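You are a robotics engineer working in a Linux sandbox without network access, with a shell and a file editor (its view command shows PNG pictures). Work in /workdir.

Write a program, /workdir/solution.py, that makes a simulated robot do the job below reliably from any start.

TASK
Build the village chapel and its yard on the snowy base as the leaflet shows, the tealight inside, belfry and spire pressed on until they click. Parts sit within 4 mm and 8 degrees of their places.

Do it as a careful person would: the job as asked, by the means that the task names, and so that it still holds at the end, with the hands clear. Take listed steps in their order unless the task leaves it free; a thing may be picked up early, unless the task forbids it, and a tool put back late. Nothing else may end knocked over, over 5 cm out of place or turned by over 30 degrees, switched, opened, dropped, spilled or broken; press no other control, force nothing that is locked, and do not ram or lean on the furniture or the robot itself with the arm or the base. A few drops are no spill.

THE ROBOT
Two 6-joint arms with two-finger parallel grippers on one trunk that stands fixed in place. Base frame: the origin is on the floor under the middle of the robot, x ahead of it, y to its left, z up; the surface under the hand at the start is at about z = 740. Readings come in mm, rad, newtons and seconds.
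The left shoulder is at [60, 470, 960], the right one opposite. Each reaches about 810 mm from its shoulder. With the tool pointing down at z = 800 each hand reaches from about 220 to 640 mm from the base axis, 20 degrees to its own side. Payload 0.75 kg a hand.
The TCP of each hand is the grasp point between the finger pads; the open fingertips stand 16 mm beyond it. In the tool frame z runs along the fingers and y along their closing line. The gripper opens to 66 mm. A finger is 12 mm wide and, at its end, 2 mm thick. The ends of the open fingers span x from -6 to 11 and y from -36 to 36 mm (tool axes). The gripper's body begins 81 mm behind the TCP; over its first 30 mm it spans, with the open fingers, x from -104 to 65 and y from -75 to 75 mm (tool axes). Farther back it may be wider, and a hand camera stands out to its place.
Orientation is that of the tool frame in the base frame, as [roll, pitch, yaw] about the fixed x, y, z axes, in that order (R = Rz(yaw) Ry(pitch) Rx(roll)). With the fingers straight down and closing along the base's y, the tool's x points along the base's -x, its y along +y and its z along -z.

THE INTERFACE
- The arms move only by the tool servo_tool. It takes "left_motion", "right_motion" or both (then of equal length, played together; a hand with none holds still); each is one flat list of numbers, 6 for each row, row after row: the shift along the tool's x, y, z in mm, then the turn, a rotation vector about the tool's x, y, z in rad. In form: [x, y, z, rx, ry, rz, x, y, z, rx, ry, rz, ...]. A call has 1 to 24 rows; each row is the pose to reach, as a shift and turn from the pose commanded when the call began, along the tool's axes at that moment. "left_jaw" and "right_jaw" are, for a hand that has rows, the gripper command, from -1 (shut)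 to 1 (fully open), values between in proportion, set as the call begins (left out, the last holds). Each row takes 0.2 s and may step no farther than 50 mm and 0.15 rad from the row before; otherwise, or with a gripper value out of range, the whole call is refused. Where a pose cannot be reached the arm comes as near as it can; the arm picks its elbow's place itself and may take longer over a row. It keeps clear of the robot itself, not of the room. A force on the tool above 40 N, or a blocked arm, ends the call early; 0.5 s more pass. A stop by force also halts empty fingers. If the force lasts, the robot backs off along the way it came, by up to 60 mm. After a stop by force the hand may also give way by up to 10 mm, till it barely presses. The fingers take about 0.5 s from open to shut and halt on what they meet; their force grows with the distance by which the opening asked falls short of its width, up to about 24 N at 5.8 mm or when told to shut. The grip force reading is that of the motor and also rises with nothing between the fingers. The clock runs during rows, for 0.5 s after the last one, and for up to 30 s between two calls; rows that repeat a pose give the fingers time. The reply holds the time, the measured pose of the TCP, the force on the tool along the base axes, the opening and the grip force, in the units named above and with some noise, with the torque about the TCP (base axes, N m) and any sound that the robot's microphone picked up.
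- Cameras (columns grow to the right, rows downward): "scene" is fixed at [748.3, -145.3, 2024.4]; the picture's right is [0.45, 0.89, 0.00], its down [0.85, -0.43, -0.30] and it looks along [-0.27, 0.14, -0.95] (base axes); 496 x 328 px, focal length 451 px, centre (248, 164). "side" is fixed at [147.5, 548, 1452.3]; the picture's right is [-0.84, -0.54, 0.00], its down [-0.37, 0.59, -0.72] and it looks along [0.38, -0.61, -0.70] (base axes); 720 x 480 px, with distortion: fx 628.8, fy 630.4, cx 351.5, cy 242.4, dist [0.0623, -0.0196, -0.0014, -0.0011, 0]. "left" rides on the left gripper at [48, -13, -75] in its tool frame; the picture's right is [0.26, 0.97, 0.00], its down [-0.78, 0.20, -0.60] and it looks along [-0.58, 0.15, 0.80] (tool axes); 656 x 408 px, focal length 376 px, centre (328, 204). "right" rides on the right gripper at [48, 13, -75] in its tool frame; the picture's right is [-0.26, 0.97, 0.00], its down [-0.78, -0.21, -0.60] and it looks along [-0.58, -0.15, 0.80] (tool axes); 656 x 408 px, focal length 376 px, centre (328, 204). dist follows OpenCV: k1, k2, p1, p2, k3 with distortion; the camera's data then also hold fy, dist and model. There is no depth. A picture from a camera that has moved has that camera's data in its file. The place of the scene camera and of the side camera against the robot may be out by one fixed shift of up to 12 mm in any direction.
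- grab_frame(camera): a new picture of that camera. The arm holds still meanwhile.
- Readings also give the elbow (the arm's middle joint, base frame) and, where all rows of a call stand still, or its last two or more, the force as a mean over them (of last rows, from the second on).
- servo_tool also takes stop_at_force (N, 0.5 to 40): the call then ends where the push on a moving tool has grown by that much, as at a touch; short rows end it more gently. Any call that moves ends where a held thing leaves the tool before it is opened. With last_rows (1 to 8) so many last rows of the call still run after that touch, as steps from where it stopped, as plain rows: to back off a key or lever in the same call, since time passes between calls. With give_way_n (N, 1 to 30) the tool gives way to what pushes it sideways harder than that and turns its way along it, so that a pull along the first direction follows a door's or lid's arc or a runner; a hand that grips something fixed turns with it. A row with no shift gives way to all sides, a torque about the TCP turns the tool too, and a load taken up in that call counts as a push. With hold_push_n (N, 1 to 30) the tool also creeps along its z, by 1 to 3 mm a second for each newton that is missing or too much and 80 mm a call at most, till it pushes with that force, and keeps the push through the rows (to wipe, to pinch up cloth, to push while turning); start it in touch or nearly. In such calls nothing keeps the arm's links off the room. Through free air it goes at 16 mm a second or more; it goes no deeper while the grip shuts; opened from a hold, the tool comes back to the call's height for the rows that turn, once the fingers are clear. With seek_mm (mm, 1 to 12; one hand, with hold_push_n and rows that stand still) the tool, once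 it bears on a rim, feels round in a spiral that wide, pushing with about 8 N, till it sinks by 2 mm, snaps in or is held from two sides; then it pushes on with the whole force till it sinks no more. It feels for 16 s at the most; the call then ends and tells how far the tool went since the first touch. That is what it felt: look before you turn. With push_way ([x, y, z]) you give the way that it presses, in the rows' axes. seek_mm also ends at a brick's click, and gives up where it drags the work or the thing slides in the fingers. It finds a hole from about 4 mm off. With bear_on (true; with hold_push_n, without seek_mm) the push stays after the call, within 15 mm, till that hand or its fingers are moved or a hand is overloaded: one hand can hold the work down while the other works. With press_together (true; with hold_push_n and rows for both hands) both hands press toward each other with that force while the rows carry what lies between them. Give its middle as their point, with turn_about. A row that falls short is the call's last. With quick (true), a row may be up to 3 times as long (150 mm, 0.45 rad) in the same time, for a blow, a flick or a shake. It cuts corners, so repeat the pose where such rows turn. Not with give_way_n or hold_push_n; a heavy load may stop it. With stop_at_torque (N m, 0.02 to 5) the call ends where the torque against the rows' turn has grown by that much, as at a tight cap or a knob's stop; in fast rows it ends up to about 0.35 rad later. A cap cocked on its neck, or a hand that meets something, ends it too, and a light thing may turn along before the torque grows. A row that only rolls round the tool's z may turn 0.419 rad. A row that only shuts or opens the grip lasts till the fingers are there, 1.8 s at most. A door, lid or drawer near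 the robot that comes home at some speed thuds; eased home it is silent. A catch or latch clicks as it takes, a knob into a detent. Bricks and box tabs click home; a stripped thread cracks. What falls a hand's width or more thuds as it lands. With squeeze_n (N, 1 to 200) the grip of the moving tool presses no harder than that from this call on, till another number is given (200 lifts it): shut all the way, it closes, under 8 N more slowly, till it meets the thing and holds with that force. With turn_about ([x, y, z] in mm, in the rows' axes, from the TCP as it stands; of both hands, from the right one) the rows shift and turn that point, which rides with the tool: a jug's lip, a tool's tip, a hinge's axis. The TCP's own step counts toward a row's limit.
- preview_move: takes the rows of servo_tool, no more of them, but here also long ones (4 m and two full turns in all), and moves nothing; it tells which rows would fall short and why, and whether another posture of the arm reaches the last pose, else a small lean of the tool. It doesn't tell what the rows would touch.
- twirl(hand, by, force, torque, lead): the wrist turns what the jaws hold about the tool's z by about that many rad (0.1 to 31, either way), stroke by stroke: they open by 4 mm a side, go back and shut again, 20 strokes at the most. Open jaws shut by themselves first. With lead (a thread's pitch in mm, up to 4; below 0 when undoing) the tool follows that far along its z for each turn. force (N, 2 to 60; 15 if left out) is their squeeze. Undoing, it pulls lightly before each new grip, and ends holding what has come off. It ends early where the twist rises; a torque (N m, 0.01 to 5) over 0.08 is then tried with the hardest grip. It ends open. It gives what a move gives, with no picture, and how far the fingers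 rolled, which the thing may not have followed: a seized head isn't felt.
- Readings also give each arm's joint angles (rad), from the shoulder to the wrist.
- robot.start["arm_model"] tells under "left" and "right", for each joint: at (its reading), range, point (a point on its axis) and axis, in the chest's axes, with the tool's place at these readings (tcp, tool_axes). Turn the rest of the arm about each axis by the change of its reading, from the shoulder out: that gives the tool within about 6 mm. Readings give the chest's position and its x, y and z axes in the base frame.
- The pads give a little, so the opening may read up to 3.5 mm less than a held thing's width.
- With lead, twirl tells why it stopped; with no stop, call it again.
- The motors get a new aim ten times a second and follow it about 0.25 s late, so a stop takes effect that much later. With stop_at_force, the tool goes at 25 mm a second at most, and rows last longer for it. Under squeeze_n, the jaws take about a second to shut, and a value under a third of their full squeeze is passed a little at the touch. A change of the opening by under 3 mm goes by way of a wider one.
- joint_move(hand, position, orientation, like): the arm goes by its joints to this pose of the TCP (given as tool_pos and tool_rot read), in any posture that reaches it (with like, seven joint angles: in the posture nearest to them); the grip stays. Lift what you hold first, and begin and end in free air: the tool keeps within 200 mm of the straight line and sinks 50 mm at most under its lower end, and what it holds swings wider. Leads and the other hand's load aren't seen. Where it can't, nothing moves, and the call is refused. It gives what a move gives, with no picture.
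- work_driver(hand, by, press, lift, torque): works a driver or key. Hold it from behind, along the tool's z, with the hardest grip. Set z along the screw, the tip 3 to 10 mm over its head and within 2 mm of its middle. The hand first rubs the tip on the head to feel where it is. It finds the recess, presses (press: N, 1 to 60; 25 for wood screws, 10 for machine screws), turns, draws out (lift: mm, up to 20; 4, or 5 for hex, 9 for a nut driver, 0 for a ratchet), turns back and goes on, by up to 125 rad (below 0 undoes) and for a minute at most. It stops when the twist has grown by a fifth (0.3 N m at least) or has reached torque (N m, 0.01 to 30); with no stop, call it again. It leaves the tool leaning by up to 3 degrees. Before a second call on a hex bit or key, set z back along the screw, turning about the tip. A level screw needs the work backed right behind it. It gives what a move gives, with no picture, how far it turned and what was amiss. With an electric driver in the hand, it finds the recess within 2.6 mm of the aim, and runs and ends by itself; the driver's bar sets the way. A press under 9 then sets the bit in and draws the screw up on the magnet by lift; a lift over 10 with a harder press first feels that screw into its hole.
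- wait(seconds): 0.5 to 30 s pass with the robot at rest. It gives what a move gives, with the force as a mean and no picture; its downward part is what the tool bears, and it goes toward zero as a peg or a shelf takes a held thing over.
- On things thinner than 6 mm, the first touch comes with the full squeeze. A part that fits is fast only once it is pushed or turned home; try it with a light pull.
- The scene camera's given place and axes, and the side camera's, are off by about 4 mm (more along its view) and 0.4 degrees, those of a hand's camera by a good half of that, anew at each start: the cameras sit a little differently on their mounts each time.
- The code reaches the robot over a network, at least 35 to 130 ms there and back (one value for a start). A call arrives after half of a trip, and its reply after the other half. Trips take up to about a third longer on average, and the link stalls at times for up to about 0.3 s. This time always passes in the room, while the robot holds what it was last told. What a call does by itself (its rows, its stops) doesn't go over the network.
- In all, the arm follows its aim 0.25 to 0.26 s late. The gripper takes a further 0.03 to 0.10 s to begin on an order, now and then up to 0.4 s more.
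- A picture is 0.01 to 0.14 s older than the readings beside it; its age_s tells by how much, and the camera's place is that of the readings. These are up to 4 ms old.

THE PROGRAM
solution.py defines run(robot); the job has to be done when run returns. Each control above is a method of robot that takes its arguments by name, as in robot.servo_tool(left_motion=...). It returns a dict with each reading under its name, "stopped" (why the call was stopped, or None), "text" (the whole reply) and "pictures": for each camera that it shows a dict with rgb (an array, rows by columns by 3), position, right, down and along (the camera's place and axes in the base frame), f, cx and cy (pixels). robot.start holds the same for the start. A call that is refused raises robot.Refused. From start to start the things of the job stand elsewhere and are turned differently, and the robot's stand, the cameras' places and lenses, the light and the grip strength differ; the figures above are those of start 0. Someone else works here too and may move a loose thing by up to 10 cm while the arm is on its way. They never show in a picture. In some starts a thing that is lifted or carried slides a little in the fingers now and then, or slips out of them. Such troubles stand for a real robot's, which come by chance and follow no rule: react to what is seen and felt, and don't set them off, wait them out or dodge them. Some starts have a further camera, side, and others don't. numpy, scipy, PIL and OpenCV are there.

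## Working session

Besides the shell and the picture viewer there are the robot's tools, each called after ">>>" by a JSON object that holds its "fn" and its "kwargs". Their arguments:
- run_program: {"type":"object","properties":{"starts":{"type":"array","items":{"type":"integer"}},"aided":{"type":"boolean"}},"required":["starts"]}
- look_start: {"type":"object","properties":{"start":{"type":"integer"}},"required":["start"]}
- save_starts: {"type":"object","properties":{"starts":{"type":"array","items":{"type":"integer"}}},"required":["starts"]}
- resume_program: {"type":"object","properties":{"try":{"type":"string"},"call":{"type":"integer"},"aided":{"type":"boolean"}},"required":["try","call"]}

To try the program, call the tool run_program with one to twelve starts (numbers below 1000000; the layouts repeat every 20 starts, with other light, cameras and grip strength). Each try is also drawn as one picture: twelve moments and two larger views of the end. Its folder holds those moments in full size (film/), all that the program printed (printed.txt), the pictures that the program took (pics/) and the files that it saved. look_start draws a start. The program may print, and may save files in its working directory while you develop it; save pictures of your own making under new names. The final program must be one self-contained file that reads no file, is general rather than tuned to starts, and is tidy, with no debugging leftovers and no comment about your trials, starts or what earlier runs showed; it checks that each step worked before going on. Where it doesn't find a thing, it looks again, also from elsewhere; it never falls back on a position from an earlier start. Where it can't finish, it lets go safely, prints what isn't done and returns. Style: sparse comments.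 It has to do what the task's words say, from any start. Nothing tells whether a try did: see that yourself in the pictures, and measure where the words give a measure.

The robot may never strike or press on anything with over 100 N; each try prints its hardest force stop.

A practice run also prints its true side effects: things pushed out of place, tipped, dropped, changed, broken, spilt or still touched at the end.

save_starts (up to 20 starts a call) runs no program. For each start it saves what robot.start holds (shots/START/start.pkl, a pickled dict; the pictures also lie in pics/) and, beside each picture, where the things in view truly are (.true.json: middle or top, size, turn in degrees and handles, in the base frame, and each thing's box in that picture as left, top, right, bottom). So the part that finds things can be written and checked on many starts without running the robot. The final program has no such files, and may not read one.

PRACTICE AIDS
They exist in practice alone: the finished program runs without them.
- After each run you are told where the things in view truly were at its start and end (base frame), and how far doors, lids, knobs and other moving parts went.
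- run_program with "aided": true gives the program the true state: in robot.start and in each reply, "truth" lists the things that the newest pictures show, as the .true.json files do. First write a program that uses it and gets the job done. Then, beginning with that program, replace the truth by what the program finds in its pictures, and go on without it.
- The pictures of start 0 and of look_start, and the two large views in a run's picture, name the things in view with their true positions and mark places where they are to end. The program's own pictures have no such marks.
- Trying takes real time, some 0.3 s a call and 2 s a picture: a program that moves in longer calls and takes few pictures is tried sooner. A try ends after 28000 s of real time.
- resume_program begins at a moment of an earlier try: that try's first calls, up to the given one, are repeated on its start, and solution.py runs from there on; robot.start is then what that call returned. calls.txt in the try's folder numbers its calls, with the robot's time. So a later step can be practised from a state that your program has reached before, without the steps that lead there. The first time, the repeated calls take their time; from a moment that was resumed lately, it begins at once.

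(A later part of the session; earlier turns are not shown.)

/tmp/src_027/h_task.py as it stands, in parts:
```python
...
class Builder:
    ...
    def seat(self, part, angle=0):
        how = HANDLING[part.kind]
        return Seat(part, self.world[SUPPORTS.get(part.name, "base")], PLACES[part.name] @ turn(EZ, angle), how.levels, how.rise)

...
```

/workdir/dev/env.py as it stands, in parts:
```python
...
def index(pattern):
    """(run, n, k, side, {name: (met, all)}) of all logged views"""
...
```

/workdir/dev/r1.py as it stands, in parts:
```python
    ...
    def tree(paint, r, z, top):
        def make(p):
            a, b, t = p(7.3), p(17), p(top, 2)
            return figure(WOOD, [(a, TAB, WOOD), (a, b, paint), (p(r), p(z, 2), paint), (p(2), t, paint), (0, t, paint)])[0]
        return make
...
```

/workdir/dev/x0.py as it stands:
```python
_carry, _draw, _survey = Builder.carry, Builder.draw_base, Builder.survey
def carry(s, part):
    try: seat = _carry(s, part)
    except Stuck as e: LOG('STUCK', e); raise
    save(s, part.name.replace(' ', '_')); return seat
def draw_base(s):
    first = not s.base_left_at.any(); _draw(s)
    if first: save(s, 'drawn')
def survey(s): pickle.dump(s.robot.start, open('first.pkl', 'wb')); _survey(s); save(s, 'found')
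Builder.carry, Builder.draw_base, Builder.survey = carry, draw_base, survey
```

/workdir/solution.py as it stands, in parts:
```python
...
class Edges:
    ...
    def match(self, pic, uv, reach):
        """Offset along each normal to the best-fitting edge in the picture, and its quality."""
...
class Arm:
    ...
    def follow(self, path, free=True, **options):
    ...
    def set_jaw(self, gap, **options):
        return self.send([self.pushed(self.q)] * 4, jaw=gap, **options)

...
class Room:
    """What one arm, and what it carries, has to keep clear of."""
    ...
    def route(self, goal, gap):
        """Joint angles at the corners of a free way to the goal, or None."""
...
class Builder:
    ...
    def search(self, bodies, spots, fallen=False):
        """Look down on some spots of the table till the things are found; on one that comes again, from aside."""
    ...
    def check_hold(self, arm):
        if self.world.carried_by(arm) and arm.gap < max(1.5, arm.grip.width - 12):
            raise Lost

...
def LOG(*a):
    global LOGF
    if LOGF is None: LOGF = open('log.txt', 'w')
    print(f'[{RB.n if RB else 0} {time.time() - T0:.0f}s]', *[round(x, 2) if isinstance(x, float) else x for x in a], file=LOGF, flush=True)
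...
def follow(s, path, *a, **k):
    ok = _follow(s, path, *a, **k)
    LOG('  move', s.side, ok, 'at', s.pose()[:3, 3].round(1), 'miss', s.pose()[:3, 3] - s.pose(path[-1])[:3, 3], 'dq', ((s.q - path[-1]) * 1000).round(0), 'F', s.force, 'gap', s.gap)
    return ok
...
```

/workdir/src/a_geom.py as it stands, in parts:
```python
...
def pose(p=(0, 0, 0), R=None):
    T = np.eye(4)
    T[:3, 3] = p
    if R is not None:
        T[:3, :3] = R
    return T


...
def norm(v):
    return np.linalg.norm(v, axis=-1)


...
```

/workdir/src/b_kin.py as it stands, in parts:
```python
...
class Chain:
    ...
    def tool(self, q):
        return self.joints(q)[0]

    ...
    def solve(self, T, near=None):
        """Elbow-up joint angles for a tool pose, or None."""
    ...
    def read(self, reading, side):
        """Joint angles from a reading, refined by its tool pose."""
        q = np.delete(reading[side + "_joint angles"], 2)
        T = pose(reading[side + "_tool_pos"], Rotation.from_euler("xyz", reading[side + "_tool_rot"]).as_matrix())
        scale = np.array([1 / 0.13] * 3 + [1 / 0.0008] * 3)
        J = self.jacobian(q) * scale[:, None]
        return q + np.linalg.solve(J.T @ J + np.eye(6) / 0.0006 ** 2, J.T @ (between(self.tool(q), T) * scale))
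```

```bash
cd /workdir && cp -r src /tmp/src_052 && cat > dev/final.py <<'EOF'
"""builds the clean solution.py"""
import ast, glob, re
src = ''.join(open(f).read() for f in sorted(glob.glob('src/*.py')))
lines = src.split('\n')
cut = [n for n in ast.walk(ast.parse(src)) if isinstance(n, ast.Expr) and isinstance(n.value, ast.Call) and getattr(n.value.func, 'id', '') == 'LOG']
gone = {i for n in cut for i in range(n.lineno - 1, n.end_lineno)}
out = '\n'.join(l for i, l in enumerate(lines) if i not in gone)
ast.parse(out); assert 'LOG' not in out
open('solution.py', 'w').write(out); print(len(out.split('\n')), 'lines')
EOF
cat > dev/sum.py <<'EOF'
import sys,re,glob
for d in sorted(sum((glob.glob(f'runs/{a}*') for a in sys.argv[1:]),[]), key=lambda d:(d[:8],int(d.split('start')[1]))):
    out=[];pecks=0;flags=''
    for l in open(d+'/log.txt'):
        m=re.match(r'\[(\d+) (\d+)s\] (.*)',l)
        if not m: continue
        n,t,x=m.groups()
        if x.startswith('peck'): pecks+=1
        elif x.startswith('PLACED'):
            name=x[7:x.index('[')].strip(); seen=x[x.index('['):x.index(']')]
            seen=''.join({'True':'+','False':'-','None':'.'}[s.strip()] for s in seen[1:].split(','))
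            out.append(f"{name.replace(' ','')[:4]}{name[-1] if name[-1].isdigit() else ''}:{pecks}{'' if seen=='++' else seen}"); pecks=0
        elif x.startswith(('LOST','BACK','STUCK','NOTE')): out.append(f'<{n} {x[:70]}>')
        elif x.startswith('ROOF') and abs(float(x[5:]))>1.5: out.append(f'<{x}>')
        elif 'STOPPED' in x: out.append(f'<{n} {x.strip()[:60]}>')
        elif 'heard' in x and 'snap' not in x: out.append(f'<{n} {x.strip()[:40]}>')
        elif x.startswith('spot') and int(n)>30: out.append(f'<{n} {x[:22]}>')
    print(d[5:],f'{t}s',' '.join(out))
EOF
cat > dev/ed.py <<'EOF'
class Ed:
    def __init__(s, f): s.f = f; s.t = open(f).read()
    def rep(s, a, b):
        assert s.t.count(a) == 1, (s.t.count(a), a); s.t = s.t.replace(a, b); return s
    def span(s, a, b, new):
        i = s.t.index(a); j = s.t.index(b, i); s.t = s.t[:i] + new + s.t[j:]; return s
    def save(s):
        import ast; ast.parse(s.t); open(s.f, 'w').write(s.t)
EOF
cat > dev/xd.py <<'EOF'
exec(open('/workdir/dev/x0.py').read())
DROP = {}
_deliver = Builder.deliver
def deliver(s, arm, seat):
    f = DROP.pop(seat.part.name, None)
    if f is not None:
        if f > 0:
            way = Room(arm).route(arm.solve(seat.tool(seat.rise + 25)), arm.gap)
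            path = [a + (b - a) * t for a, b in zip(way, way[1:]) for t in np.linspace(0, 1, 8)[1:]]
            P = np.array([arm.pose(q)[:3, 3] for q in path]); d = norm(P[:, :2] - P[0, :2]); k = np.argmax(d >= f * d[-1])
            arm.follow(path[:k + 1])
        LOG('NOTE drop', seat.part.name, f, seat.part.pose()[:3, 3])
        arm.set_jaw(min(66, arm.gap + 5)); arm.set_jaw(0); s.check_hold(arm)
    return _deliver(s, arm, seat)
Builder.deliver = deliver
EOF
python dev/final.py && cp solution.py dev/clean_052.py && cat src/a_geom.py src/b_kin.py
```

```text
2044 lines
import itertools
from collections import namedtuple

import cv2
import numpy as np
from scipy.ndimage import distance_transform_edt
from scipy.sparse.csgraph import dijkstra
from scipy.spatial import ConvexHull
from scipy.spatial.transform import Rotation

cv2.setNumThreads(1)
DEG = np.pi / 180
EX, EY, EZ = np.eye(3)
TABLE_Z = 740.0


# ---------------------------------------------------------------- poses

def skew(v):
    return np.array([[0, -v[2], v[1]], [v[2], 0, -v[0]], [-v[1], v[0], 0]])


def expm(w):
    t = np.sqrt(w[0] ** 2 + w[1] ** 2 + w[2] ** 2)
    if t < 1e-12:
        return np.eye(3)
    k = skew(np.asarray(w) / t)
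    return np.eye(3) + np.sin(t) * k + (1 - np.cos(t)) * k @ k


def logm(R):
    w = np.array([R[2, 1] - R[1, 2], R[0, 2] - R[2, 0], R[1, 0] - R[0, 1]]) / 2
    sin, cos = np.sqrt(w @ w), (np.trace(R) - 1) / 2
    if cos < -0.9:
        return Rotation.from_matrix(R).as_rotvec()
    return w if sin < 1e-9 else w * np.arctan2(sin, cos) / sin


def pose(p=(0, 0, 0), R=None):
    T = np.eye(4)
    T[:3, 3] = p
    if R is not None:
        T[:3, :3] = R
    return T


def turn(axis, degrees):
    return pose(R=expm(np.asarray(axis, float) * degrees * DEG))


def inv(T):
    return pose(-T[:3, :3].T @ T[:3, 3], T[:3, :3].T)


def apply(T, X):
    return np.asarray(X) @ T[:3, :3].T + T[:3, 3]


def nudge(T, d):
    """Shift and turn a pose along its own axes."""
    return T @ pose(d[:3], expm(d[3:]))


def between(A, B):
    D = inv(A) @ B
    return np.r_[D[:3, 3], logm(D[:3, :3])]


def carried(T):
    """What a nudge of a frame does to another that is fixed in it at T."""
    A = np.zeros((6, 6))
    A[:3, :3] = A[3:, 3:] = T[:3, :3].T
    A[:3, 3:] = -T[:3, :3].T @ skew(T[:3, 3])
    return A


def raised(T, dz):
    return pose((0, 0, dz)) @ T


def norm(v):
    return np.linalg.norm(v, axis=-1)


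# ---------------------------------------------------------------- solids

def inside(poly, P):
    a, b = poly, np.roll(poly, -1, 0)
    x, y = P[:, :1], P[:, 1:2]
    cross = a[:, 0] + (y - a[:, 1]) * (b[:, 0] - a[:, 0]) / (b[:, 1] - a[:, 1] + 1e-12)
    return (((a[:, 1] > y) != (b[:, 1] > y)) & (x < cross)).sum(1) % 2 == 1


def along(a, b, step):
    n = max(1, int(norm(b - a) / step + 0.37))
    return a + (np.arange(n)[:, None] + 0.5) / n * (b - a), np.tile((b - a) / norm(b - a), (n, 1))


def outline(poly, z, step):
    pts = np.c_[poly, np.full(len(poly), z)]
    return [along(a, b, step) for a, b in zip(pts, np.roll(pts, -1, 0))]


def corners(lo, hi):
    return np.array(list(itertools.product(*zip(lo, hi))), float)


class Prism:
    """A polygon drawn out along its own z, with marks painted on its end faces."""

    def __init__(self, poly, z0, z1, paint, frame=None, marks=(), side=None, step=3.0):
        self.poly, self.z = np.array(poly, float), (z0, z1)
        self.paint, self.side = paint, paint if side is None else side
        self.frame = np.eye(4) if frame is None else frame
        self.marks = [(np.array(p, float), colour, ends) for p, colour, ends in marks]
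        self.box = corners(np.r_[self.poly.min(0), z0], np.r_[self.poly.max(0), z1])
        self.rims = []
        for end, z in enumerate(self.z):
            edges = outline(self.poly, z, step)
            edges += [e for p, _, ends in self.marks if end in ends for e in outline(p, z, min(step, 3.0))]
            self.rims += edges
        if z1 - z0 > 1.5:
            self.rims += [along(np.r_[p, z0], np.r_[p, z1], step) for p in self.poly]
        self.rims = [np.vstack(x) for x in zip(*self.rims)]

    def edges(self, eye):
        return self.rims

    def cast(self, o, D):
        a = self.poly
        e = np.roll(a, -1, 0) - a
        w = a - o[:2]
        den = D[:, :1] * e[:, 1] - D[:, 1:2] * e[:, 0] + 1e-12
        t = (w[:, 0] * e[:, 1] - w[:, 1] * e[:, 0]) / den
        s = (w[:, 0] * D[:, 1:2] - w[:, 1] * D[:, :1]) / den
        z = o[2] + t * D[:, 2:]
        t[(t < 0) | (s < 0) | (s > 1) | (z < self.z[0]) | (z > self.z[1])] = np.inf
        face, t = t.argmin(1) + 2, t.min(1)
        paint = np.full(len(D), self.side)
        if not self.z[0] <= o[2] <= self.z[1]:
            end = int(o[2] > self.z[1])
            tc = (self.z[end] - o[2]) / (D[:, 2] + 1e-12)
            P = o[:2] + tc[:, None] * D[:, :2]
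            k = np.flatnonzero((tc > 0) & (tc < t) & inside(a, P))
            t[k], face[k], paint[k] = tc[k], end, self.paint
            for poly, colour, ends in self.marks:
                if end in ends:
                    j = k[((P[k] > poly.min(0)) & (P[k] < poly.max(0))).all(1)]
                    paint[j[inside(poly, P[j])]] = colour
        return t, paint, face


class Lathe:
    """A turned shape: rows of (radius, height, paint of the band up to the next row)."""

    def __init__(self, rows, frame=None, step=2.0):
        rows = np.array(rows, float)
        self.r, self.h, self.paint = rows[:, 0], rows[:, 1], rows[:-1, 2].astype(int)
        self.frame = np.eye(4) if frame is None else frame
        self.box = corners((-self.r.max(),) * 2 + (self.h.min(),), (self.r.max(),) * 2 + (self.h.max(),))
        self.step = step
        way = np.unwrap(np.arctan2(np.diff(self.h), np.diff(self.r)))
        sharp = np.r_[True, (abs(np.diff(way)) > 0.6) | (np.diff(self.paint) != 0), True]
        self.rings = []
        for r, h in rows[sharp & (self.r > 1), :2]:
            a = np.linspace(0, 2 * np.pi, int(6.3 * r / step + 4.37), endpoint=False)
            self.rings.append((np.c_[r * np.cos(a), r * np.sin(a), h + 0 * a], np.c_[-np.sin(a), np.cos(a), 0 * a]))

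    def edges(self, eye):
        found = list(self.rings)
        far, way = np.hypot(eye[0], eye[1]) + 1e-9, np.arctan2(eye[1], eye[0])
        for r0, r1, h0, h1 in zip(self.r, self.r[1:], self.h, self.h[1:]):
            if abs(h1 - h0) > 0.2:
                c = (r0 + (r1 - r0) / (h1 - h0) * (eye[2] - h0)) / far
                for a in (way + np.arccos(c), way - np.arccos(c)) if abs(c) < 1 else ():
                    u = np.array([np.cos(a), np.sin(a)])
                    found.append(along(np.r_[r0 * u, h0], np.r_[r1 * u, h1], self.step))
        return [np.vstack(x) for x in zip(*found)]

    def cast(self, o, D):
        r0, r1, h0, h1 = self.r[:-1], self.r[1:], self.h[:-1], self.h[1:]
        flat = abs(h1 - h0) < 1e-6
        k = (r1 - r0) / np.where(flat, 1, h1 - h0)
        c0, dz = r0 + k * (o[2] - h0), D[:, 2:] + 1e-12
        A = (D[:, :2] ** 2).sum(1)[:, None] - (k * dz) ** 2
        B = (D[:, :2] @ o[:2])[:, None] - c0 * k * dz
        disc = B * B - A * (o[:2] @ o[:2] - c0 * c0)
        best = np.full(A.shape, np.inf)
        for sign in (-1, 1):
            t = (-B + sign * np.sqrt(np.maximum(disc, 0))) / (A + 1e-15)
            z = o[2] + t * dz
            best = np.where((disc > 0) & (t > 0) & ((z - h0) * (z - h1) <= 0) & (t < best), t, best)
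        t = (h0[flat] - o[2]) / dz
        r = np.hypot(o[0] + t * D[:, :1], o[1] + t * D[:, 1:2])
        best[:, flat] = np.where((t > 0) & ((r - r0[flat]) * (r - r1[flat]) <= 0), t, np.inf)
        band = best.argmin(1)
        return best.min(1), self.paint[band], flat[band] * (band + 1)


class Hull:
    """A convex solid, to be seen or to be kept clear of."""

    def __init__(self, points, paint=0, traced=None):
        hull = ConvexHull(points)
        self.points, self.faces, self.equations = hull.points, hull.simplices, hull.equations
        self.neighbours = hull.neighbors
        self.planes = np.unique(hull.equations.round(5), axis=0)
        self.box = hull.points[hull.vertices]
        self.middle = (self.box.min(0) + self.box.max(0)) / 2
        self.radius = norm(self.box - self.middle).max()
        self.frame, self.paint, self.traced = np.eye(4), paint, traced

    def distance(self, X):
        return (X @ self.planes[:, :3].T + self.planes[:, 3]).max(-1)

    def cloud(self, step):
        found = []
        for a, b, c in self.points[self.faces]:
            n = int(max(norm(a - b), norm(b - c), norm(c - a)) / step * 2) + 1
            i, j = np.array([(i, j) for i in range(n + 1) for j in range(n + 1 - i)]).T[:, :, None] / n
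            found.append(a + i * (b - a) + j * (c - a))
        X = np.vstack(found)
        X = X[np.argsort(-np.sum(X @ self.planes[:, :3].T + self.planes[:, 3] > -0.01, 1), kind="stable")]
        return X[np.unique(np.floor(X / step), axis=0, return_index=True)[1]]

    def edges(self, eye):
        found = [(np.zeros((0, 3)), np.zeros((0, 3)))]
        front = self.equations[:, :3] @ eye + self.equations[:, 3] > 0
        for i in np.flatnonzero(front) if self.traced is not None else ():
            for j in np.flatnonzero(~front[self.neighbours[i]]):
                X, way = along(*self.points[np.delete(self.faces[i], j)], 1.2)
                found.append((X[X[:, 2] > self.traced], way[X[:, 2] > self.traced]))
        return [np.vstack(x) for x in zip(*found)]

    def cast(self, o, D):
        slope = D @ self.planes[:, :3].T + 1e-12
        t = -(self.planes[:, :3] @ o + self.planes[:, 3]) / slope
        enter, leave = np.where(slope < 0, t, 0).max(1), np.where(slope > 0, t, np.inf).min(1)
        return np.where((enter < leave) & (enter > 0), enter, np.inf), np.full(len(D), self.paint), np.zeros(len(D), int)


def block(x, y, z):
    return corners(*zip(x, y, z))


def rounded(*rows):
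    """Points round a turned shape, from rows of (radius, height)."""
    return np.array([(x, y, z) for r, z in rows for x, y in disc(0, 0, 1.02 * r, 12)])


def rect(x, y, w, h):
    return [(x - w / 2, y - h / 2), (x + w / 2, y - h / 2), (x + w / 2, y + h / 2), (x - w / 2, y + h / 2)]


def disc(x, y, r, n=16, span=(0, 360)):
    a = np.linspace(span[0], span[1], n, endpoint=span[1] - span[0] < 360) * DEG
    return list(zip(x + r * np.cos(a), y + r * np.sin(a)))


def arch(x, y0, y1, r):
    return [(x - r, y0), (x + r, y0)] + disc(x, y1 - r, r, 7, (0, 180))


def mirrored(half):
    return list(half) + [(-x, y) for x, y in half[::-1] if x > 0]


UPRIGHT = turn(EX, 90)


# ---------------------------------------------------------------- arm geometry

SIDES = ("left", "right")
LINKS = np.array([[0, 0, 0], [0, 0, 0], [59.55, 0, 300], [0, 0, 200], [0, 0, 100], [0, 0, 0]])
UPPER, FORE, HAND = np.hypot(59.55, 300), 300.0, 200.0
ELBOW = np.arctan2(59.55, 300)
Q_LOW = np.array([-2.9, -1.7, ELBOW + 0.12, -2.95, -1.75, -2.95])
Q_HIGH = np.array([2.9, 1.195, 2.9, 2.95, 2.1, 2.95])


class Chain:
    """The six joints of one arm."""

    def __init__(self, side):
        self.sign = -1 if side == "left" else 1
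        self.shoulder = np.array([60.0, -470.0 * self.sign, 960.0])
        self.axes = np.array([EZ * self.sign, EY, EY, EZ * self.sign, EY, EZ * self.sign])

    def joints(self, q):
        """Tool pose, and a point and the direction of each joint's axis."""
        R, p = np.eye(3), self.shoulder
        points, axes = np.empty((6, 3)), np.empty((6, 3))
        for i, axis in enumerate(self.axes):
            points[i] = p = p + R @ LINKS[i]
            axes[i] = R @ axis
            c, s = np.cos(q[i]), np.sin(q[i]) * axis.sum()
            R = R @ np.array([[c, -s, 0], [s, c, 0], [0, 0, 1]] if axis[2] else [[c, 0, s], [0, 1, 0], [-s, 0, c]])
        return pose(p + HAND * R[:, 2], R), points, axes

    def tool(self, q):
        return self.joints(q)[0]

    def jacobian(self, q):
        """Shift and turn of the tool, along its own axes, for each joint."""
        T, points, axes = self.joints(q)
        return np.vstack([(np.cross(axes, T[:3, 3] - points) @ T[:3, :3]).T, (axes @ T[:3, :3]).T])

    def solve(self, T, near=None):
        """Elbow-up joint angles for a tool pose, or None."""
        w = T[:3, 3] - HAND * T[:3, 2] - self.shoulder
        bend = (w @ w - UPPER ** 2 - FORE ** 2) / (2 * UPPER * FORE)
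        if abs(bend) >= 1:
            return None
        bend, swing = np.arccos(bend), np.arctan2(w[1], w[0])
        lift = np.arctan2(np.hypot(w[0], w[1]), w[2]) - np.arctan2(FORE * np.sin(bend), UPPER + FORE * np.cos(bend))
        M = (expm((0, 0, swing)) @ expm((0, lift + bend, 0))).T @ T[:3, :3]
        near = np.array([0, 0, 0, 0, 1, 0]) if near is None else near
        options = []
        for s in (1, -1):
            q = np.array([swing, lift - ELBOW, bend + ELBOW, np.arctan2(s * M[1, 2], s * M[0, 2]),
                          s * np.arccos(np.clip(M[2, 2], -1, 1)), np.arctan2(s * M[2, 1], -s * M[2, 0])])
            q[[0, 3, 5]] *= self.sign
            options.append(q)
        return min(options, key=lambda q: abs(q - near)[3:5].sum())

    def read(self, reading, side):
        """Joint angles from a reading, refined by its tool pose."""
        q = np.delete(reading[side + "_joint angles"], 2)
        T = pose(reading[side + "_tool_pos"], Rotation.from_euler("xyz", reading[side + "_tool_rot"]).as_matrix())
        scale = np.array([1 / 0.13] * 3 + [1 / 0.0008] * 3)
        J = self.jacobian(q) * scale[:, None]
        return q + np.linalg.solve(J.T @ J + np.eye(6) / 0.0006 ** 2, J.T @ (between(self.tool(q), T) * scale))
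```

```bash
cd /workdir && cat src/c_cam.py src/e_world.py
```

```text
# ---------------------------------------------------------------- pictures

PAINTS = [  # usual colour, and the spread of its red/green, blue/green and brightness, in logarithms
    ((128, 128, 128), (1, 1, 1)),
    ((30, 30, 30), (0.1, 0.1, 0.5)),
    ((98, 61, 53), (0.11, 0.07, 0.4)),
    ((175, 172, 160), (0.06, 0.07, 0.28)),
    ((58, 56, 51), (0.08, 0.08, 0.5)),
    ((116, 108, 91), (0.06, 0.07, 0.27)),
    ((130, 95, 57), (0.1, 0.13, 0.5)),
    ((42, 41, 56), (0.09, 0.16, 0.45)),
    ((135, 100, 38), (0.11, 0.26, 0.45)),
    ((135, 128, 114), (0.07, 0.08, 0.42)),
    ((110, 35, 30), (0.25, 0.1, 0.4)),
    ((28, 26, 23), (0.1, 0.09, 0.48)),
    ((33, 42, 28), (0.15, 0.13, 0.5)),
    ((83, 66, 35), (0.09, 0.19, 0.52)),
    ((103, 99, 90), (0.07, 0.07, 0.36)),
    ((108, 97, 83), (0.09, 0.09, 0.45)),
    ((160, 152, 134), (0.06, 0.07, 0.35)),
    ((24, 22, 19), (0.09, 0.1, 0.55))]
(ANY, HIDDEN, TABLE, SNOW, HOLE, STONE, WOOD, BLUE, GOLD, WHITE, RED, BLACK, GREEN, TINSEL, SHADE, WAX, PAPER,
 FINGER) = range(len(PAINTS))


def log_colour(rgb):
    L = np.log(np.maximum(rgb, 0) + 12.0)
    return np.stack([L[..., 0] - L[..., 1], L[..., 2] - L[..., 1], L.mean(-1)], -1)


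PAINT_MEAN = log_colour(np.array([rgb for rgb, _ in PAINTS], float))
PAINT_SPREAD = np.array([spread for _, spread in PAINTS])


class Picture:
    def __init__(self, data):
        rgb, self.f, self.c = data["rgb"], float(data["f"]), np.array([data["cx"], data["cy"]], float) - 0.5
        if data.get("dist") is not None:
            K = np.array([[self.f, 0, self.c[0]], [0, data.get("fy", self.f), self.c[1]], [0, 0, 1]])
            plain = K.copy()
            plain[1, 1] = self.f
            rgb = cv2.undistort(np.ascontiguousarray(rgb), K, np.array(data["dist"], float), None, plain)
        self.rgb = np.ascontiguousarray(rgb, np.float32)
        self.soft = cv2.GaussianBlur(self.rgb, (0, 0), 2.0)
        self.size = np.array(rgb.shape[1::-1])
        u, _, v = np.linalg.svd(np.array([data["right"], data["down"], data["along"]], float).T)
        self.T = pose(data["position"], u @ v)
        self.cast, self.maps = np.zeros(3), {}

    def project(self, Xc):
        return self.f * Xc[..., :2] / np.maximum(Xc[..., 2:], 1e-3) + self.c

    def rays(self, uv):
        return np.c_[(uv - self.c) / self.f, np.ones(len(uv))]

    def sample(self, uv, soft):
        x, y = np.moveaxis(uv.astype(np.float32), -1, 0)
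        return np.where(soft[:, None, None], *(cv2.remap(rgb, x, y, cv2.INTER_LINEAR, borderMode=cv2.BORDER_REPLICATE)
                                               for rgb in (self.soft, self.rgb)))

    def within(self, uv, rim=3):
        return ((uv > rim) & (uv < self.size - 1 - rim)).all(-1)

    def trace(self, T, items, uv):
        """Depth, paint, item and face that the model shows at these pixels of a camera at T."""
        D = self.rays(uv)
        down = D @ T[2, :3]
        depth = np.where(down < -1e-3, (TABLE_Z - T[2, 3]) / np.minimum(down, -1e-3), 1e5)
        x, y = T[:2, 3:] + T[:2, :3] @ D.T * depth
        paint = np.where((x > 250) & (x < 800) & (y > -320) & (y < 275), TABLE, ANY)
        item, face = np.full(len(uv), -1), np.zeros(len(uv), int)
        back = inv(T)
        for i, (solids, where) in enumerate(items):
            for j, solid in enumerate(solids):
                M = back @ where @ solid.frame
                box = apply(M, solid.box)
                if box[:, 2].max() < 5:
                    continue
                k = np.arange(len(uv))
                if box[:, 2].min() > 1:
                    box = self.project(box)
                    k = np.flatnonzero(((uv >= box.min(0)) & (uv <= box.max(0))).all(1))
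                if len(k):
                    t, p, f = solid.cast(-M[:3, 3] @ M[:3, :3], D[k] @ M[:3, :3])
                    hit = t < depth[k]
                    k = k[hit]
                    depth[k], paint[k], item[k], face[k] = t[hit], p[hit], i, f[hit] + 100 * j
        return depth, paint, item, face

    def likeness(self, rgb, paint):
        """From 0 to 1: how well these colours go with these paints."""
        d = (log_colour(rgb) - self.cast - PAINT_MEAN[paint]) / PAINT_SPREAD[paint]
        return np.where(paint == ANY, 0.5, (1 + (d * d).sum(-1) / 6) ** -2.5)

    def paint_map(self, paint):
        if paint not in self.maps:
            like = self.likeness(cv2.GaussianBlur(self.rgb, (0, 0), 1.0), np.array(paint)) ** 0.5
            self.maps[paint] = np.pad(like.astype(np.float32)[1:-1, 1:-1], 1)
        return self.maps[paint]

    def discount(self, T, items):
        """Change the paint maps: what the model explains counts as table, and only the rest as other paints."""
        xs, ys = (np.arange(0, n, 4) + 1.5 for n in self.size)
        paints = self.trace(T, items, lattice(xs, ys))[1].reshape(len(xs), -1).T
        paints[paints == ANY] = TABLE
        masks = {p: cv2.dilate(np.float32(paints == p), np.ones((3, 3))) for p in np.unique(paints)}
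        usual = np.max([cv2.resize(mask, tuple(self.size)) * np.maximum(self.paint_map(p), p in (HIDDEN, PAPER))
                        for p, mask in masks.items()], 0)
        self.maps = {p: usual if p in (ANY, TABLE) else self.paint_map(p) * (1 - usual) for p in range(len(PAINTS))}


class Edges:
    """The model's edge points that a camera should see, with the paints on their two sides."""

    def __init__(self, pic, T, items, wanted, most=260):
        back = inv(T)
        X, way, owner = [np.zeros((0, 3))], [np.zeros((0, 3))], [np.zeros(0, int)]
        for i in wanted:
            solids, where = items[i]
            for solid in solids:
                x, w = solid.edges(apply(inv(where @ solid.frame), T[:3, 3]))
                X.append(apply(solid.frame, x))
                way.append(w @ solid.frame[:3, :3].T)
                owner.append(np.full(len(x), i))
        X, way, owner = np.vstack(X), np.vstack(way), np.concatenate(owner)
        M = np.array([back @ where for _, where in items])[owner]
        Xc = np.einsum("nij,nj->ni", M[:, :3, :3], X) + M[:, :3, 3]
        uv = pic.project(Xc)
        t = pic.project(Xc + 0.1 * np.einsum("nij,nj->ni", M[:, :3, :3], way)) - uv
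        k = np.flatnonzero((Xc[:, 2] > 25) & pic.within(uv) & (norm(t) * Xc[:, 2] > 0.025 * pic.f))
        k = k[pic.trace(T, items, uv[k])[0] > Xc[k, 2] - 0.7]
        n = t[k, ::-1] * [-1, 1] / norm(t[k])[:, None]
        depth, paint, item, face = (a.reshape(4, -1) for a in pic.trace(
            T, items, np.vstack([uv[k] + s * n for s in (-0.6, 0.6, -2.2, 2.2)])))
        good = (paint[0] == paint[2]) & (paint[1] == paint[3]) & (paint != HIDDEN).all(0)
        own = item[:2] == owner[k]
        good &= (own | (depth[:2] > Xc[k, 2] - 3)).all(0) & own.any(0)
        crease = paint[0] == paint[1]
        good &= ~crease | (((face[0] != face[1]) | (item[0] != item[1])) & (face[0] == face[2]) & (face[1] == face[3]))
        for i in wanted:
            mine = np.flatnonzero(good & (owner[k] == i))
            if len(mine) > most:
                good[mine] = False
                good[mine[np.linspace(0, len(mine) - 1, most).astype(int)]] = True
        k = k[good]
        self.X, self.owner, self.uv = X[k], owner[k], uv[k]
        self.paint, self.crease = paint[:2, good], crease[good]
        self.bristly = np.isin(self.paint, (GREEN, TINSEL)).any(0)
        self.grain = np.maximum(1, 0.55 * pic.f / Xc[k, 2] * self.bristly)  # pixels that count as one
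        self.n, self.across = n[good] * self.grain[:, None], n[good] / self.grain[:, None]

    def match(self, pic, uv, reach):
        """Offset along each normal to the best-fitting edge in the picture, and its quality."""
        if not len(uv):
            return np.zeros(0), np.zeros(0)
        half = int(np.ceil(2 * np.max(reach))) + 5
        s = np.arange(-half, half + 1) / 2
        line = uv[:, None] + s[:, None] * self.n[:, None]
        side = (self.n[:, ::-1] * [0.8, -0.8])[:, None]
        rgb = sum(pic.sample(line + i * side, self.grain > 1.7) for i in (-1, 0, 1)) / 3
        step = norm(rgb[:, 6:-4] - rgb[:, 4:-6])
        wide = norm(rgb[:, 7:-3] - rgb[:, 3:-7])
        slope = step + 0.5 * wide
        lo, hi = rgb[:, 1:-9], rgb[:, 9:-1]
        contrast = norm(hi - lo) / (norm(hi + lo) / 2 + 30)
        a, b = self.paint[:, :, None]
        right = pic.likeness(lo, a) * pic.likeness(hi, b)
        wrong = pic.likeness(lo, b) * pic.likeness(hi, a)
        quality = right ** 0.35 * np.minimum(2 * right / (right + wrong + 1e-9), 1) * contrast / (contrast + 0.12)
        peak = np.zeros(slope.shape, bool)
        peak[:, 1:-1] = (slope[:, 1:-1] >= slope[:, :-2]) & (slope[:, 1:-1] > slope[:, 2:]) & (slope[:, 1:-1] > 7)
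        peak &= slope > 0.6 * cv2.dilate(slope, np.ones((1, 9), np.uint8))
        s = s[5:-5] / np.reshape(reach, (-1, 1))
        j = np.argmax(quality * peak * (abs(s) <= 1) * (1 - 0.5 * s * s), 1)
        i = np.arange(len(j))
        found = quality[i, j] * peak[i, j]
        j = np.clip(j, 1, slope.shape[1] - 2)
        y0, y1, y2 = slope[i, j - 1], slope[i, j], slope[i, j + 1]
        return (j + 5 - half + np.clip(0.5 * (y0 - y2) / (y0 - 2 * y1 + y2 - 1e-9), -1, 1)) / 2, found

    def agreement(self, pic, Xc, ways, grid, gap=2.2):
        """How well the paints change across the edges, for each shift of the points by grid times ways."""
        k = np.flatnonzero(~self.crease)
        k = k[np.linspace(0, len(k) - 1, min(len(k), 130)).astype(int)]
        score, grid = np.zeros(len(grid), np.float32), grid.astype(np.float32)
        for i in k:
            uv = pic.project(grid @ ways[i].T.astype(np.float32) + Xc[i].astype(np.float32))
            (x0, y0), (x1, y1) = (np.clip(uv + 0.5 + s * gap * self.n[i], 0, pic.size - 1).astype(int).T for s in (-1, 1))
            a, b = (pic.paint_map(p) for p in self.paint[:, i])
            score += np.maximum(a[y0, x0] * b[y1, x1] - b[y0, x0] * a[y1, x1], 0)
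        return score / max(len(k), 1)


# ---------------------------------------------------------------- where things are

def needed(body):
    """The share of a body's edges that a picture must show."""
    return {"base": 0.7, "rack": 0.6, "strip": 0.55, "tall tree": 0.4}.get(body.kind, 0.45)


def spread(x, y, z, rx, ry, rz):
    """Standard deviations of a pose, from mm and degrees."""
    return np.array([x, y, z, rx * DEG, ry * DEG, rz * DEG])


def lattice(*axes):
    return np.stack(np.meshgrid(*axes, indexing="ij"), -1).reshape(-1, len(axes))


class Frame:
    """A body or camera, posed against a parent, with six entries in the common estimate."""

    def __init__(self, world, name, parent=None, T=None, sd=np.zeros(6)):
        self.world, self.name, self.kind = world, name, kind(name)
        self.solids, hulls = SHAPES.get(self.kind, ([], []))
        self.hulls = [Hull(points) for points in hulls]
        self.cols = world.allot(self, 6)
        self.put(parent, T, sd)

    def put(self, parent, T, sd):
        self.parent, self.T = parent, T
        self.world.P[self.cols] = self.world.P[:, self.cols] = 0
        self.loosen(sd)

    def loosen(self, sd, about=np.eye(4)):
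        """Allow for an unseen shift and turn about a frame that is given in this one."""
        A = carried(inv(about)) * sd
        self.world.P[self.cols, self.cols] += A @ A.T

    def may_slide(self, mm, degrees):
        self.loosen(spread(mm, mm, 0, 0, 0, degrees), pose(R=self.pose()[:3, :3].T))

    def attach(self, parent):
        """Change the parent, and keep the pose and what is known of it."""
        T, J = self.pose(), self.jacobian()
        if parent is not None:
            T = inv(parent.pose()) @ T
            J = J - carried(T) @ parent.jacobian()
        A = np.eye(len(self.world.P))
        A[self.cols] = J
        self.world.P = A @ self.world.P @ A.T
        self.parent, self.T = parent, T

    def known(self):
        return self.T is not None and (self.parent is None or self.parent.known())

    def root(self):
        """The arm that bears this, if any."""
        return self.parent.root() if isinstance(self.parent, Frame) else self.parent

    def pose(self):
        return self.T if self.parent is None else self.parent.pose() @ self.T

    def corners(self):
        return np.vstack([h.box for h in self.hulls])

    def cloud(self):
        return np.vstack([h.cloud(7) for h in self.hulls])

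    def middle(self):
        return apply(self.pose(), (self.corners().min(0) + self.corners().max(0)) / 2)

    def doubles(self):
        """Whether it is believed to stand just where another of its kind does."""
        return any(norm(b.middle() - self.middle()) < 22 and b.pose()[:3, 2] @ self.pose()[:3, 2] > 0.85
                   for b in self.world.present() if b.kind == self.kind and b is not self)

    def resting(self, tilt):
        """The pose in which it lies on the table, with its middle over the origin, when tilted by so much."""
        box = apply(turn(EX, tilt), self.corners())
        return pose((0, -(box[:, 1].min() + box[:, 1].max()) / 2, TABLE_Z - box[:, 2].min())) @ turn(EX, tilt)

    def jacobian(self):
        J = np.zeros((6, len(self.world.P))) if self.parent is None else carried(self.T) @ self.parent.jacobian()
        J[:, self.cols] += np.eye(6)
        return J

    def against(self, other, at=np.eye(4)):
        """How a frame in this one moves against another body, with turns as mm at a finger's length."""
        J = carried(at) @ self.jacobian() - carried(inv(other.pose()) @ self.pose() @ at) @ other.jacobian()
        return J * np.array([1, 1, 1, 30, 30, 30])[:, None]

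    def state(self):
        return self.T

    def correct(self, state, d):
        self.T = None if state is None else nudge(state, d)


class Finger:
    kind = "finger"

    def __init__(self, arm, sign):
        self.arm, self.sign, self.solids = arm, sign, FINGERS[sign < 0]

    def offset(self):
        return pose((0, self.sign * self.arm.gap / 2, 0))

    def pose(self):
        return self.arm.pose() @ self.offset()

    def jacobian(self):
        return carried(self.offset()) @ self.arm.jacobian()


class View:
    """The edges of some bodies in one picture, as functions of a whitened change u of the estimate."""

    def __init__(self, world, pic, camera, bodies):
        self.world, self.pic, self.bodies, self.frames = world, pic, bodies, [camera] + bodies
        A = np.vstack([f.jacobian() for f in self.frames])
        self.misfit = np.concatenate([spread(*[0.03] * 3, *[0.01] * 3)] + [
            spread(0.25, 0.25, 0.5, 1.2, 1.2, 0.1) if "tree" in b.kind else spread(*[0.1] * 3, *[0.12] * 3) for b in bodies]) ** 2
        self.L = np.linalg.cholesky(A @ world.P @ A.T + np.diag(self.misfit))
        self.white = np.linalg.inv(self.L).T
        self.gain = world.P @ A.T @ self.white
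        self.before = [f.state() for f in world.frames]
        self.u = np.zeros(len(A))
        self.poses = [f.pose() for f in self.frames]

    def move(self, u):
        self.u = u
        self.world.correct(self.gain @ u, self.before)
        extra = (self.misfit * (self.white @ u)).reshape(-1, 6)
        self.poses = [nudge(f.pose(), d) for f, d in zip(self.frames, extra)]

    def edges(self, most=220):
        items = [(b.solids, T) for b, T in zip(self.bodies, self.poses[1:])] + self.world.scenery(self.bodies)
        return Edges(self.pic, self.poses[0], items, range(len(self.bodies)), most)

    def points(self, E):
        """The edge points in the camera's frame, and how they move with u."""
        Xc, ways = np.zeros((len(E.X), 3)), np.zeros((len(E.X), 3, len(self.u)))
        for i, T in enumerate(self.poses[1:]):
            k, M, L = E.owner == i, inv(self.poses[0]) @ T, self.L[6 * i + 6:6 * i + 12]
            Xc[k] = apply(M, E.X[k])
            ways[k] = M[:3, :3] @ (L[:3] + np.cross(L[3:].T, E.X[k, None]).transpose(0, 2, 1))
        return Xc, ways - self.L[:3] - np.cross(self.L[3:6].T, Xc[:, None]).transpose(0, 2, 1)

    def pixels(self, E):
        Xc, ways = self.points(E)
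        G = self.pic.f / Xc[:, 2:, None] * (ways[:, :2] - Xc[:, :2, None] / Xc[:, 2:, None] * ways[:, 2:])
        return self.pic.project(Xc), G

    def weights(self, E):
        return np.where(E.crease, 0.3, 1) * np.where(E.bristly, 0.12, 1)

    def lock(self):
        """Search the picture along the estimate's least certain modes; gives the doubt left, in pixels."""
        E = self.edges(120)
        if (~E.crease).sum() < 12:
            return None
        G = self.pixels(E)[1]
        _, size, modes = np.linalg.svd(G.reshape(-1, len(self.u)) / np.sqrt(len(G)), full_matrices=False)
        n = min(3, (size > 1.3).sum())
        if n == 0:
            return size[0]
        step = max(2.0, (np.prod(5.6 * size[:n]) / 50000) ** (1 / n))
        grid = lattice(*[np.arange(-int(2.8 * s / step + 0.5), 2.8 * s / step + 0.5) * step / s for s in size[:n]])
        Xc, ways = self.points(E)
        score = E.agreement(self.pic, Xc, ways @ modes[:n].T, grid) * np.exp(-0.015 * (grid ** 2).sum(1))
        self.move(grid[score.argmax()] @ modes[:n])
        return max(step / 2, size[n])

    def fit(self):
        """Bring the model's edges onto the picture's; gives, for the bodies in view, the share that were met."""
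        doubt = self.lock()
        if doubt is None:
            return {}
        reach = np.clip(2.5 * doubt + 1, 2.5, 10)
        while True:
            E = self.edges()
            if (~E.crease).sum() < 12:
                return {}
            d, quality = E.match(self.pic, E.uv, reach)
            goal = (E.uv * E.across).sum(1) + d
            for _ in range(4):
                uv, G = self.pixels(E)
                r, J = goal - (uv * E.across).sum(1), np.einsum("ni,nij->nj", E.across, G)
                w = quality * (quality > 0.1) * self.weights(E) / (1 + (r / (0.35 * reach)) ** 2) ** 2
                self.H = J.T * w @ J + np.eye(len(self.u))
                self.move(self.u + np.linalg.solve(self.H, J.T * w @ r - self.u))
            if reach <= 2:
                self.met = (quality > 0.12) & (abs(r) < np.where(self.weights(E) < 1, 1.6, 1.0))
                self.E = E
                met = {body: self.met[(E.owner == i) & ~E.crease] for i, body in enumerate(self.bodies)}
                return {body: m.mean() for body, m in met.items() if len(m) >= 12}
            reach = max(2, reach * 0.55)

    def merit(self, few):
        """How well the first body fits, in a trial that changes nothing; so few edge points count half."""
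        met = self.met[self.E.owner == 0] if self.fit() and not self.bodies[0].doubles() else []
        self.reject()
        return np.sum(met) / (len(met) + few)

    def promise(self, interest):
        """By how much such a picture would lessen the variance of some rows of the estimate."""
        E = self.edges(100)
        J = np.einsum("ni,nij->nj", E.across, self.pixels(E)[1])
        one, A = np.eye(len(self.u)), interest @ self.gain
        return np.trace(A @ (one - np.linalg.inv(J.T * (0.4 * self.weights(E)) @ J + one)) @ A.T)

    def accept(self):
        self.world.P -= self.gain @ (np.eye(len(self.u)) - np.linalg.inv(self.H)) @ self.gain.T

    def reject(self):
        self.move(0 * self.u)


class World:
    """One Kalman estimate of the arms' errors, the cameras' mounts and all the bodies."""

    def __init__(self):
        self.P, self.frames, self.arms, self.bodies, self.sounds = np.zeros((0, 0)), [], {}, {}, ""
        for name in ["base", "rack", "strip", "leaflet", "roof", "tealight", "belfry", "spire"] + RACKED + LINED_UP:
            self.bodies[name] = Frame(self, name)
        for name, (board, T) in STORES.items():
            play = (0.4, 0.1, 0.2) if name in RACKED else (0.7, 0.7, 0)
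            self[name].put(self[board], T, spread(0.3, 0.3, 0.1, *play))

    def __getitem__(self, name):
        return self.bodies[name]

    def allot(self, frame, n):
        self.frames.append(frame)
        self.P = np.pad(self.P, (0, n))
        return slice(len(self.P) - n, len(self.P))

    def correct(self, dx, states=None):
        for frame, state in zip(self.frames, states or [f.state() for f in self.frames]):
            frame.correct(state, dx[frame.cols])

    def measure(self, J, error, sd):
        """Take in that J times the change of the estimate is error."""
        K = self.P @ J.T @ np.linalg.inv(J @ self.P @ J.T + np.diag(np.square(sd)))
        self.P -= K @ J @ self.P
        self.P = (self.P + self.P.T) / 2
        self.correct(K @ error)

    def present(self):
        return [b for b in self.bodies.values() if b.known()]

    def carried_by(self, parent):
        return [b for b in self.present() if b.parent is parent]

    def scenery(self, but=()):
        shown = self.present() + [f for arm in self.arms.values() for f in arm.fingers]
        return [(b.solids, b.pose()) for b in shown if b not in but] + [x for arm in self.arms.values() for x in arm.limbs()]

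    def reconsider(self, pic, camera, bodies, guesses, margin=0, few=5):
        """Give the first body another of these poses if that fits a picture better by a margin."""
        guesses, merits = [bodies[0].T] + guesses, []
        for guess in guesses:
            bodies[0].T = guess
            merits.append(View(self, pic, camera, bodies).merit(few) + margin * (not merits))
        LOG("merits", np.array(merits), "NOTE pivot" * bool(np.argmax(merits)))
        bodies[0].T = guesses[np.argmax(merits)]

    def register(self, pic, camera, bodies, enough=None):
        """Fit bodies to a picture; tells for each one that is in view whether it was met."""
        seen, bodies = {}, list(dict.fromkeys(bodies))
        least = {b: enough if enough and b is bodies[0] else needed(b) for b in bodies}
        while bodies:
            view = View(self, pic, camera, bodies)
            spare = {b: share - least[b] for b, share in view.fit().items()}
            worst = min(spare, key=spare.get, default=None)
            if worst is not None and spare[worst] >= 0:
                view.accept()
                return {**seen, **dict.fromkeys(spare, True)}
            view.reject()
            if worst is None:
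                break
            bodies.remove(worst)
            seen[worst] = False
        return seen

    def scan(self, pic, camera, body, box, yaws, rest, step):
        """Scores and poses, best first, inside a box for a body that rests as given, with what it carries."""
        group, T = [body] + self.carried_by(body), camera.pose()
        local = [rest @ (np.eye(4) if b is body else b.T) for b in group]
        tile = 0.3 * (T[2, 3] - TABLE_Z)
        mids = [np.linspace(lo, hi, 2 * int((hi - lo) / tile) + 3)[1::2] for lo, hi in box]
        grid = lattice(*[np.arange(lo - m[0], m[0] - lo, step * tile / 0.3 / pic.f) for (lo, _), m in zip(box, mids)])
        found = []
        for x, y, yaw in lattice(*mids, yaws):
            poses = np.array([pose((x, y, 0)) @ turn(EZ, yaw) @ M for M in local])
            E = Edges(pic, T, [(b.solids, M) for b, M in zip(group, poses)], range(len(group)), 150)
            if (~E.crease).sum() >= 12:
                M = (inv(T) @ poses)[E.owner]
                Xc = np.einsum("nij,nj->ni", M[:, :3, :3], E.X) + M[:, :3, 3]
                score = E.agreement(pic, Xc, np.tile(T[:2, :3].T, (len(Xc), 1, 1)), grid)
                found.append((score.max(), pose((*grid[score.argmax()], 0)) @ poses[0]))
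        return sorted(found, key=lambda hit: -hit[0])
```

```bash
cd /workdir && cat > dev/lint.py <<'EOF'
import ast, re, collections
src = open('solution.py').read(); tree = ast.parse(src)
words = collections.Counter(re.findall(r'[A-Za-z_]\w*', re.sub(r'""".*?"""|#.*', '', src)))
for n in ast.walk(tree):
    if isinstance(n, (ast.FunctionDef, ast.ClassDef)) and words[n.name] < 2 and not n.name.startswith('__'): print('unused def', n.name)
    if isinstance(n, ast.Attribute) and isinstance(n.ctx, ast.Store):
        if not any(isinstance(m, ast.Attribute) and m.attr == n.attr and isinstance(m.ctx, ast.Load) for m in ast.walk(tree)): print('unread attr', n.attr, n.lineno)
    if isinstance(n, ast.FunctionDef):
        st = {m.id for m in ast.walk(n) if isinstance(m, ast.Name) and isinstance(m.ctx, ast.Store)} | {a.arg for a in n.args.args}
        ld = {m.id for m in ast.walk(n) if isinstance(m, ast.Name) and isinstance(m.ctx, ast.Load)}
        if st - ld - {'_', 'self'}: print('unused local', n.name, st - ld - {'_', 'self'})
for n in tree.body:
    for m in ast.walk(n) if isinstance(n, (ast.Assign, ast.Import, ast.ImportFrom)) else ():
        name = m.id if isinstance(m, ast.Name) and isinstance(m.ctx, ast.Store) else m.name if isinstance(m, ast.alias) else None
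        if name and words[name] < 2: print('unused global', name)
print('longest', sorted(((len(l), i + 1) for i, l in enumerate(src.split('\n'))), reverse=True)[:8])
print([l.strip() for l in src.split('\n') if re.search(r'print|open\(|start\b.*#|trial|debug', l)])
EOF
python dev/lint.py; grep -n "#" solution.py | cut -c1-170
```

```text
unused local edges {'eye'}
unused global numpy
longest [(131, 658), (130, 1485), (130, 1338), (130, 794), (129, 1572), (129, 620), (128, 1332), (127, 1661)]
['"""How well the first body fits, in a trial that changes nothing; so few edge points count half."""', 'print("The chapel and its yard are built.")', 'print(f"Stopped, because {why}. Not in place: {\', \'.join(todo)}.")']
17:# ---------------------------------------------------------------- poses
85:# ---------------------------------------------------------------- solids
271:# ---------------------------------------------------------------- arm geometry
335:# ---------------------------------------------------------------- pictures
337:PAINTS = [  # usual colour, and the spread of its red/green, blue/green and brightness, in logarithms
483:        self.grain = np.maximum(1, 0.55 * pic.f / Xc[k, 2] * self.bristly)  # pixels that count as one
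528:# ---------------------------------------------------------------- the kit
529:# Parts have z = 0 at their lowest point; the base, rack and strip have it at their top.
665:PLACES = {  # on the base, or on the part's support
675:# ---------------------------------------------------------------- where things are
976:# ---------------------------------------------------------------- arms
998:        self.error = np.zeros(15)  # joint offsets, shift of the shoulder, slack at the tool
1007:        self.friction = np.r_[SAG, PLAY]  # middles and half widths of the joints' dead bands
1178:# ---------------------------------------------------------------- planning
1180:PAD = np.array([2.6, 0, 10.5])  # where the pads bear, in the tool's frame
1331:    "base": Handling(pinch([(CHAPEL_X, -0.5, 0)], 18.2, 16, (-65, 65), pose((0, -1.1, 0)))  # between slot and recess
1332:                     + pinch([(-64, 0, 1), (32, 0, 1.5)], 15, 10.7, (-45, 45), pose((0, -90.7, 0))), (0,)),  # at the front edge
1410:# ---------------------------------------------------------------- the job
1412:AREAS = {  # where to search first, and among which headings
1488:    # moving and looking
1529:    # finding things
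1619:    # bringing the base within reach
1686:    # taking a part
1802:    # setting it in
```

```bash
cd /workdir && python - <<'EOF'
exec(open('dev/ed.py').read())
Ed('src/e_world.py').rep("How well the first body fits, in a trial that changes nothing; so few edge points count half.", "How well the first body would fit, changing nothing; so few edge points count half.").save()
EOF
python dev/final.py && cp solution.py dev/clean_052.py && python -c "
import solution" && rm -rf __pycache__
```

```text
2044 lines
```

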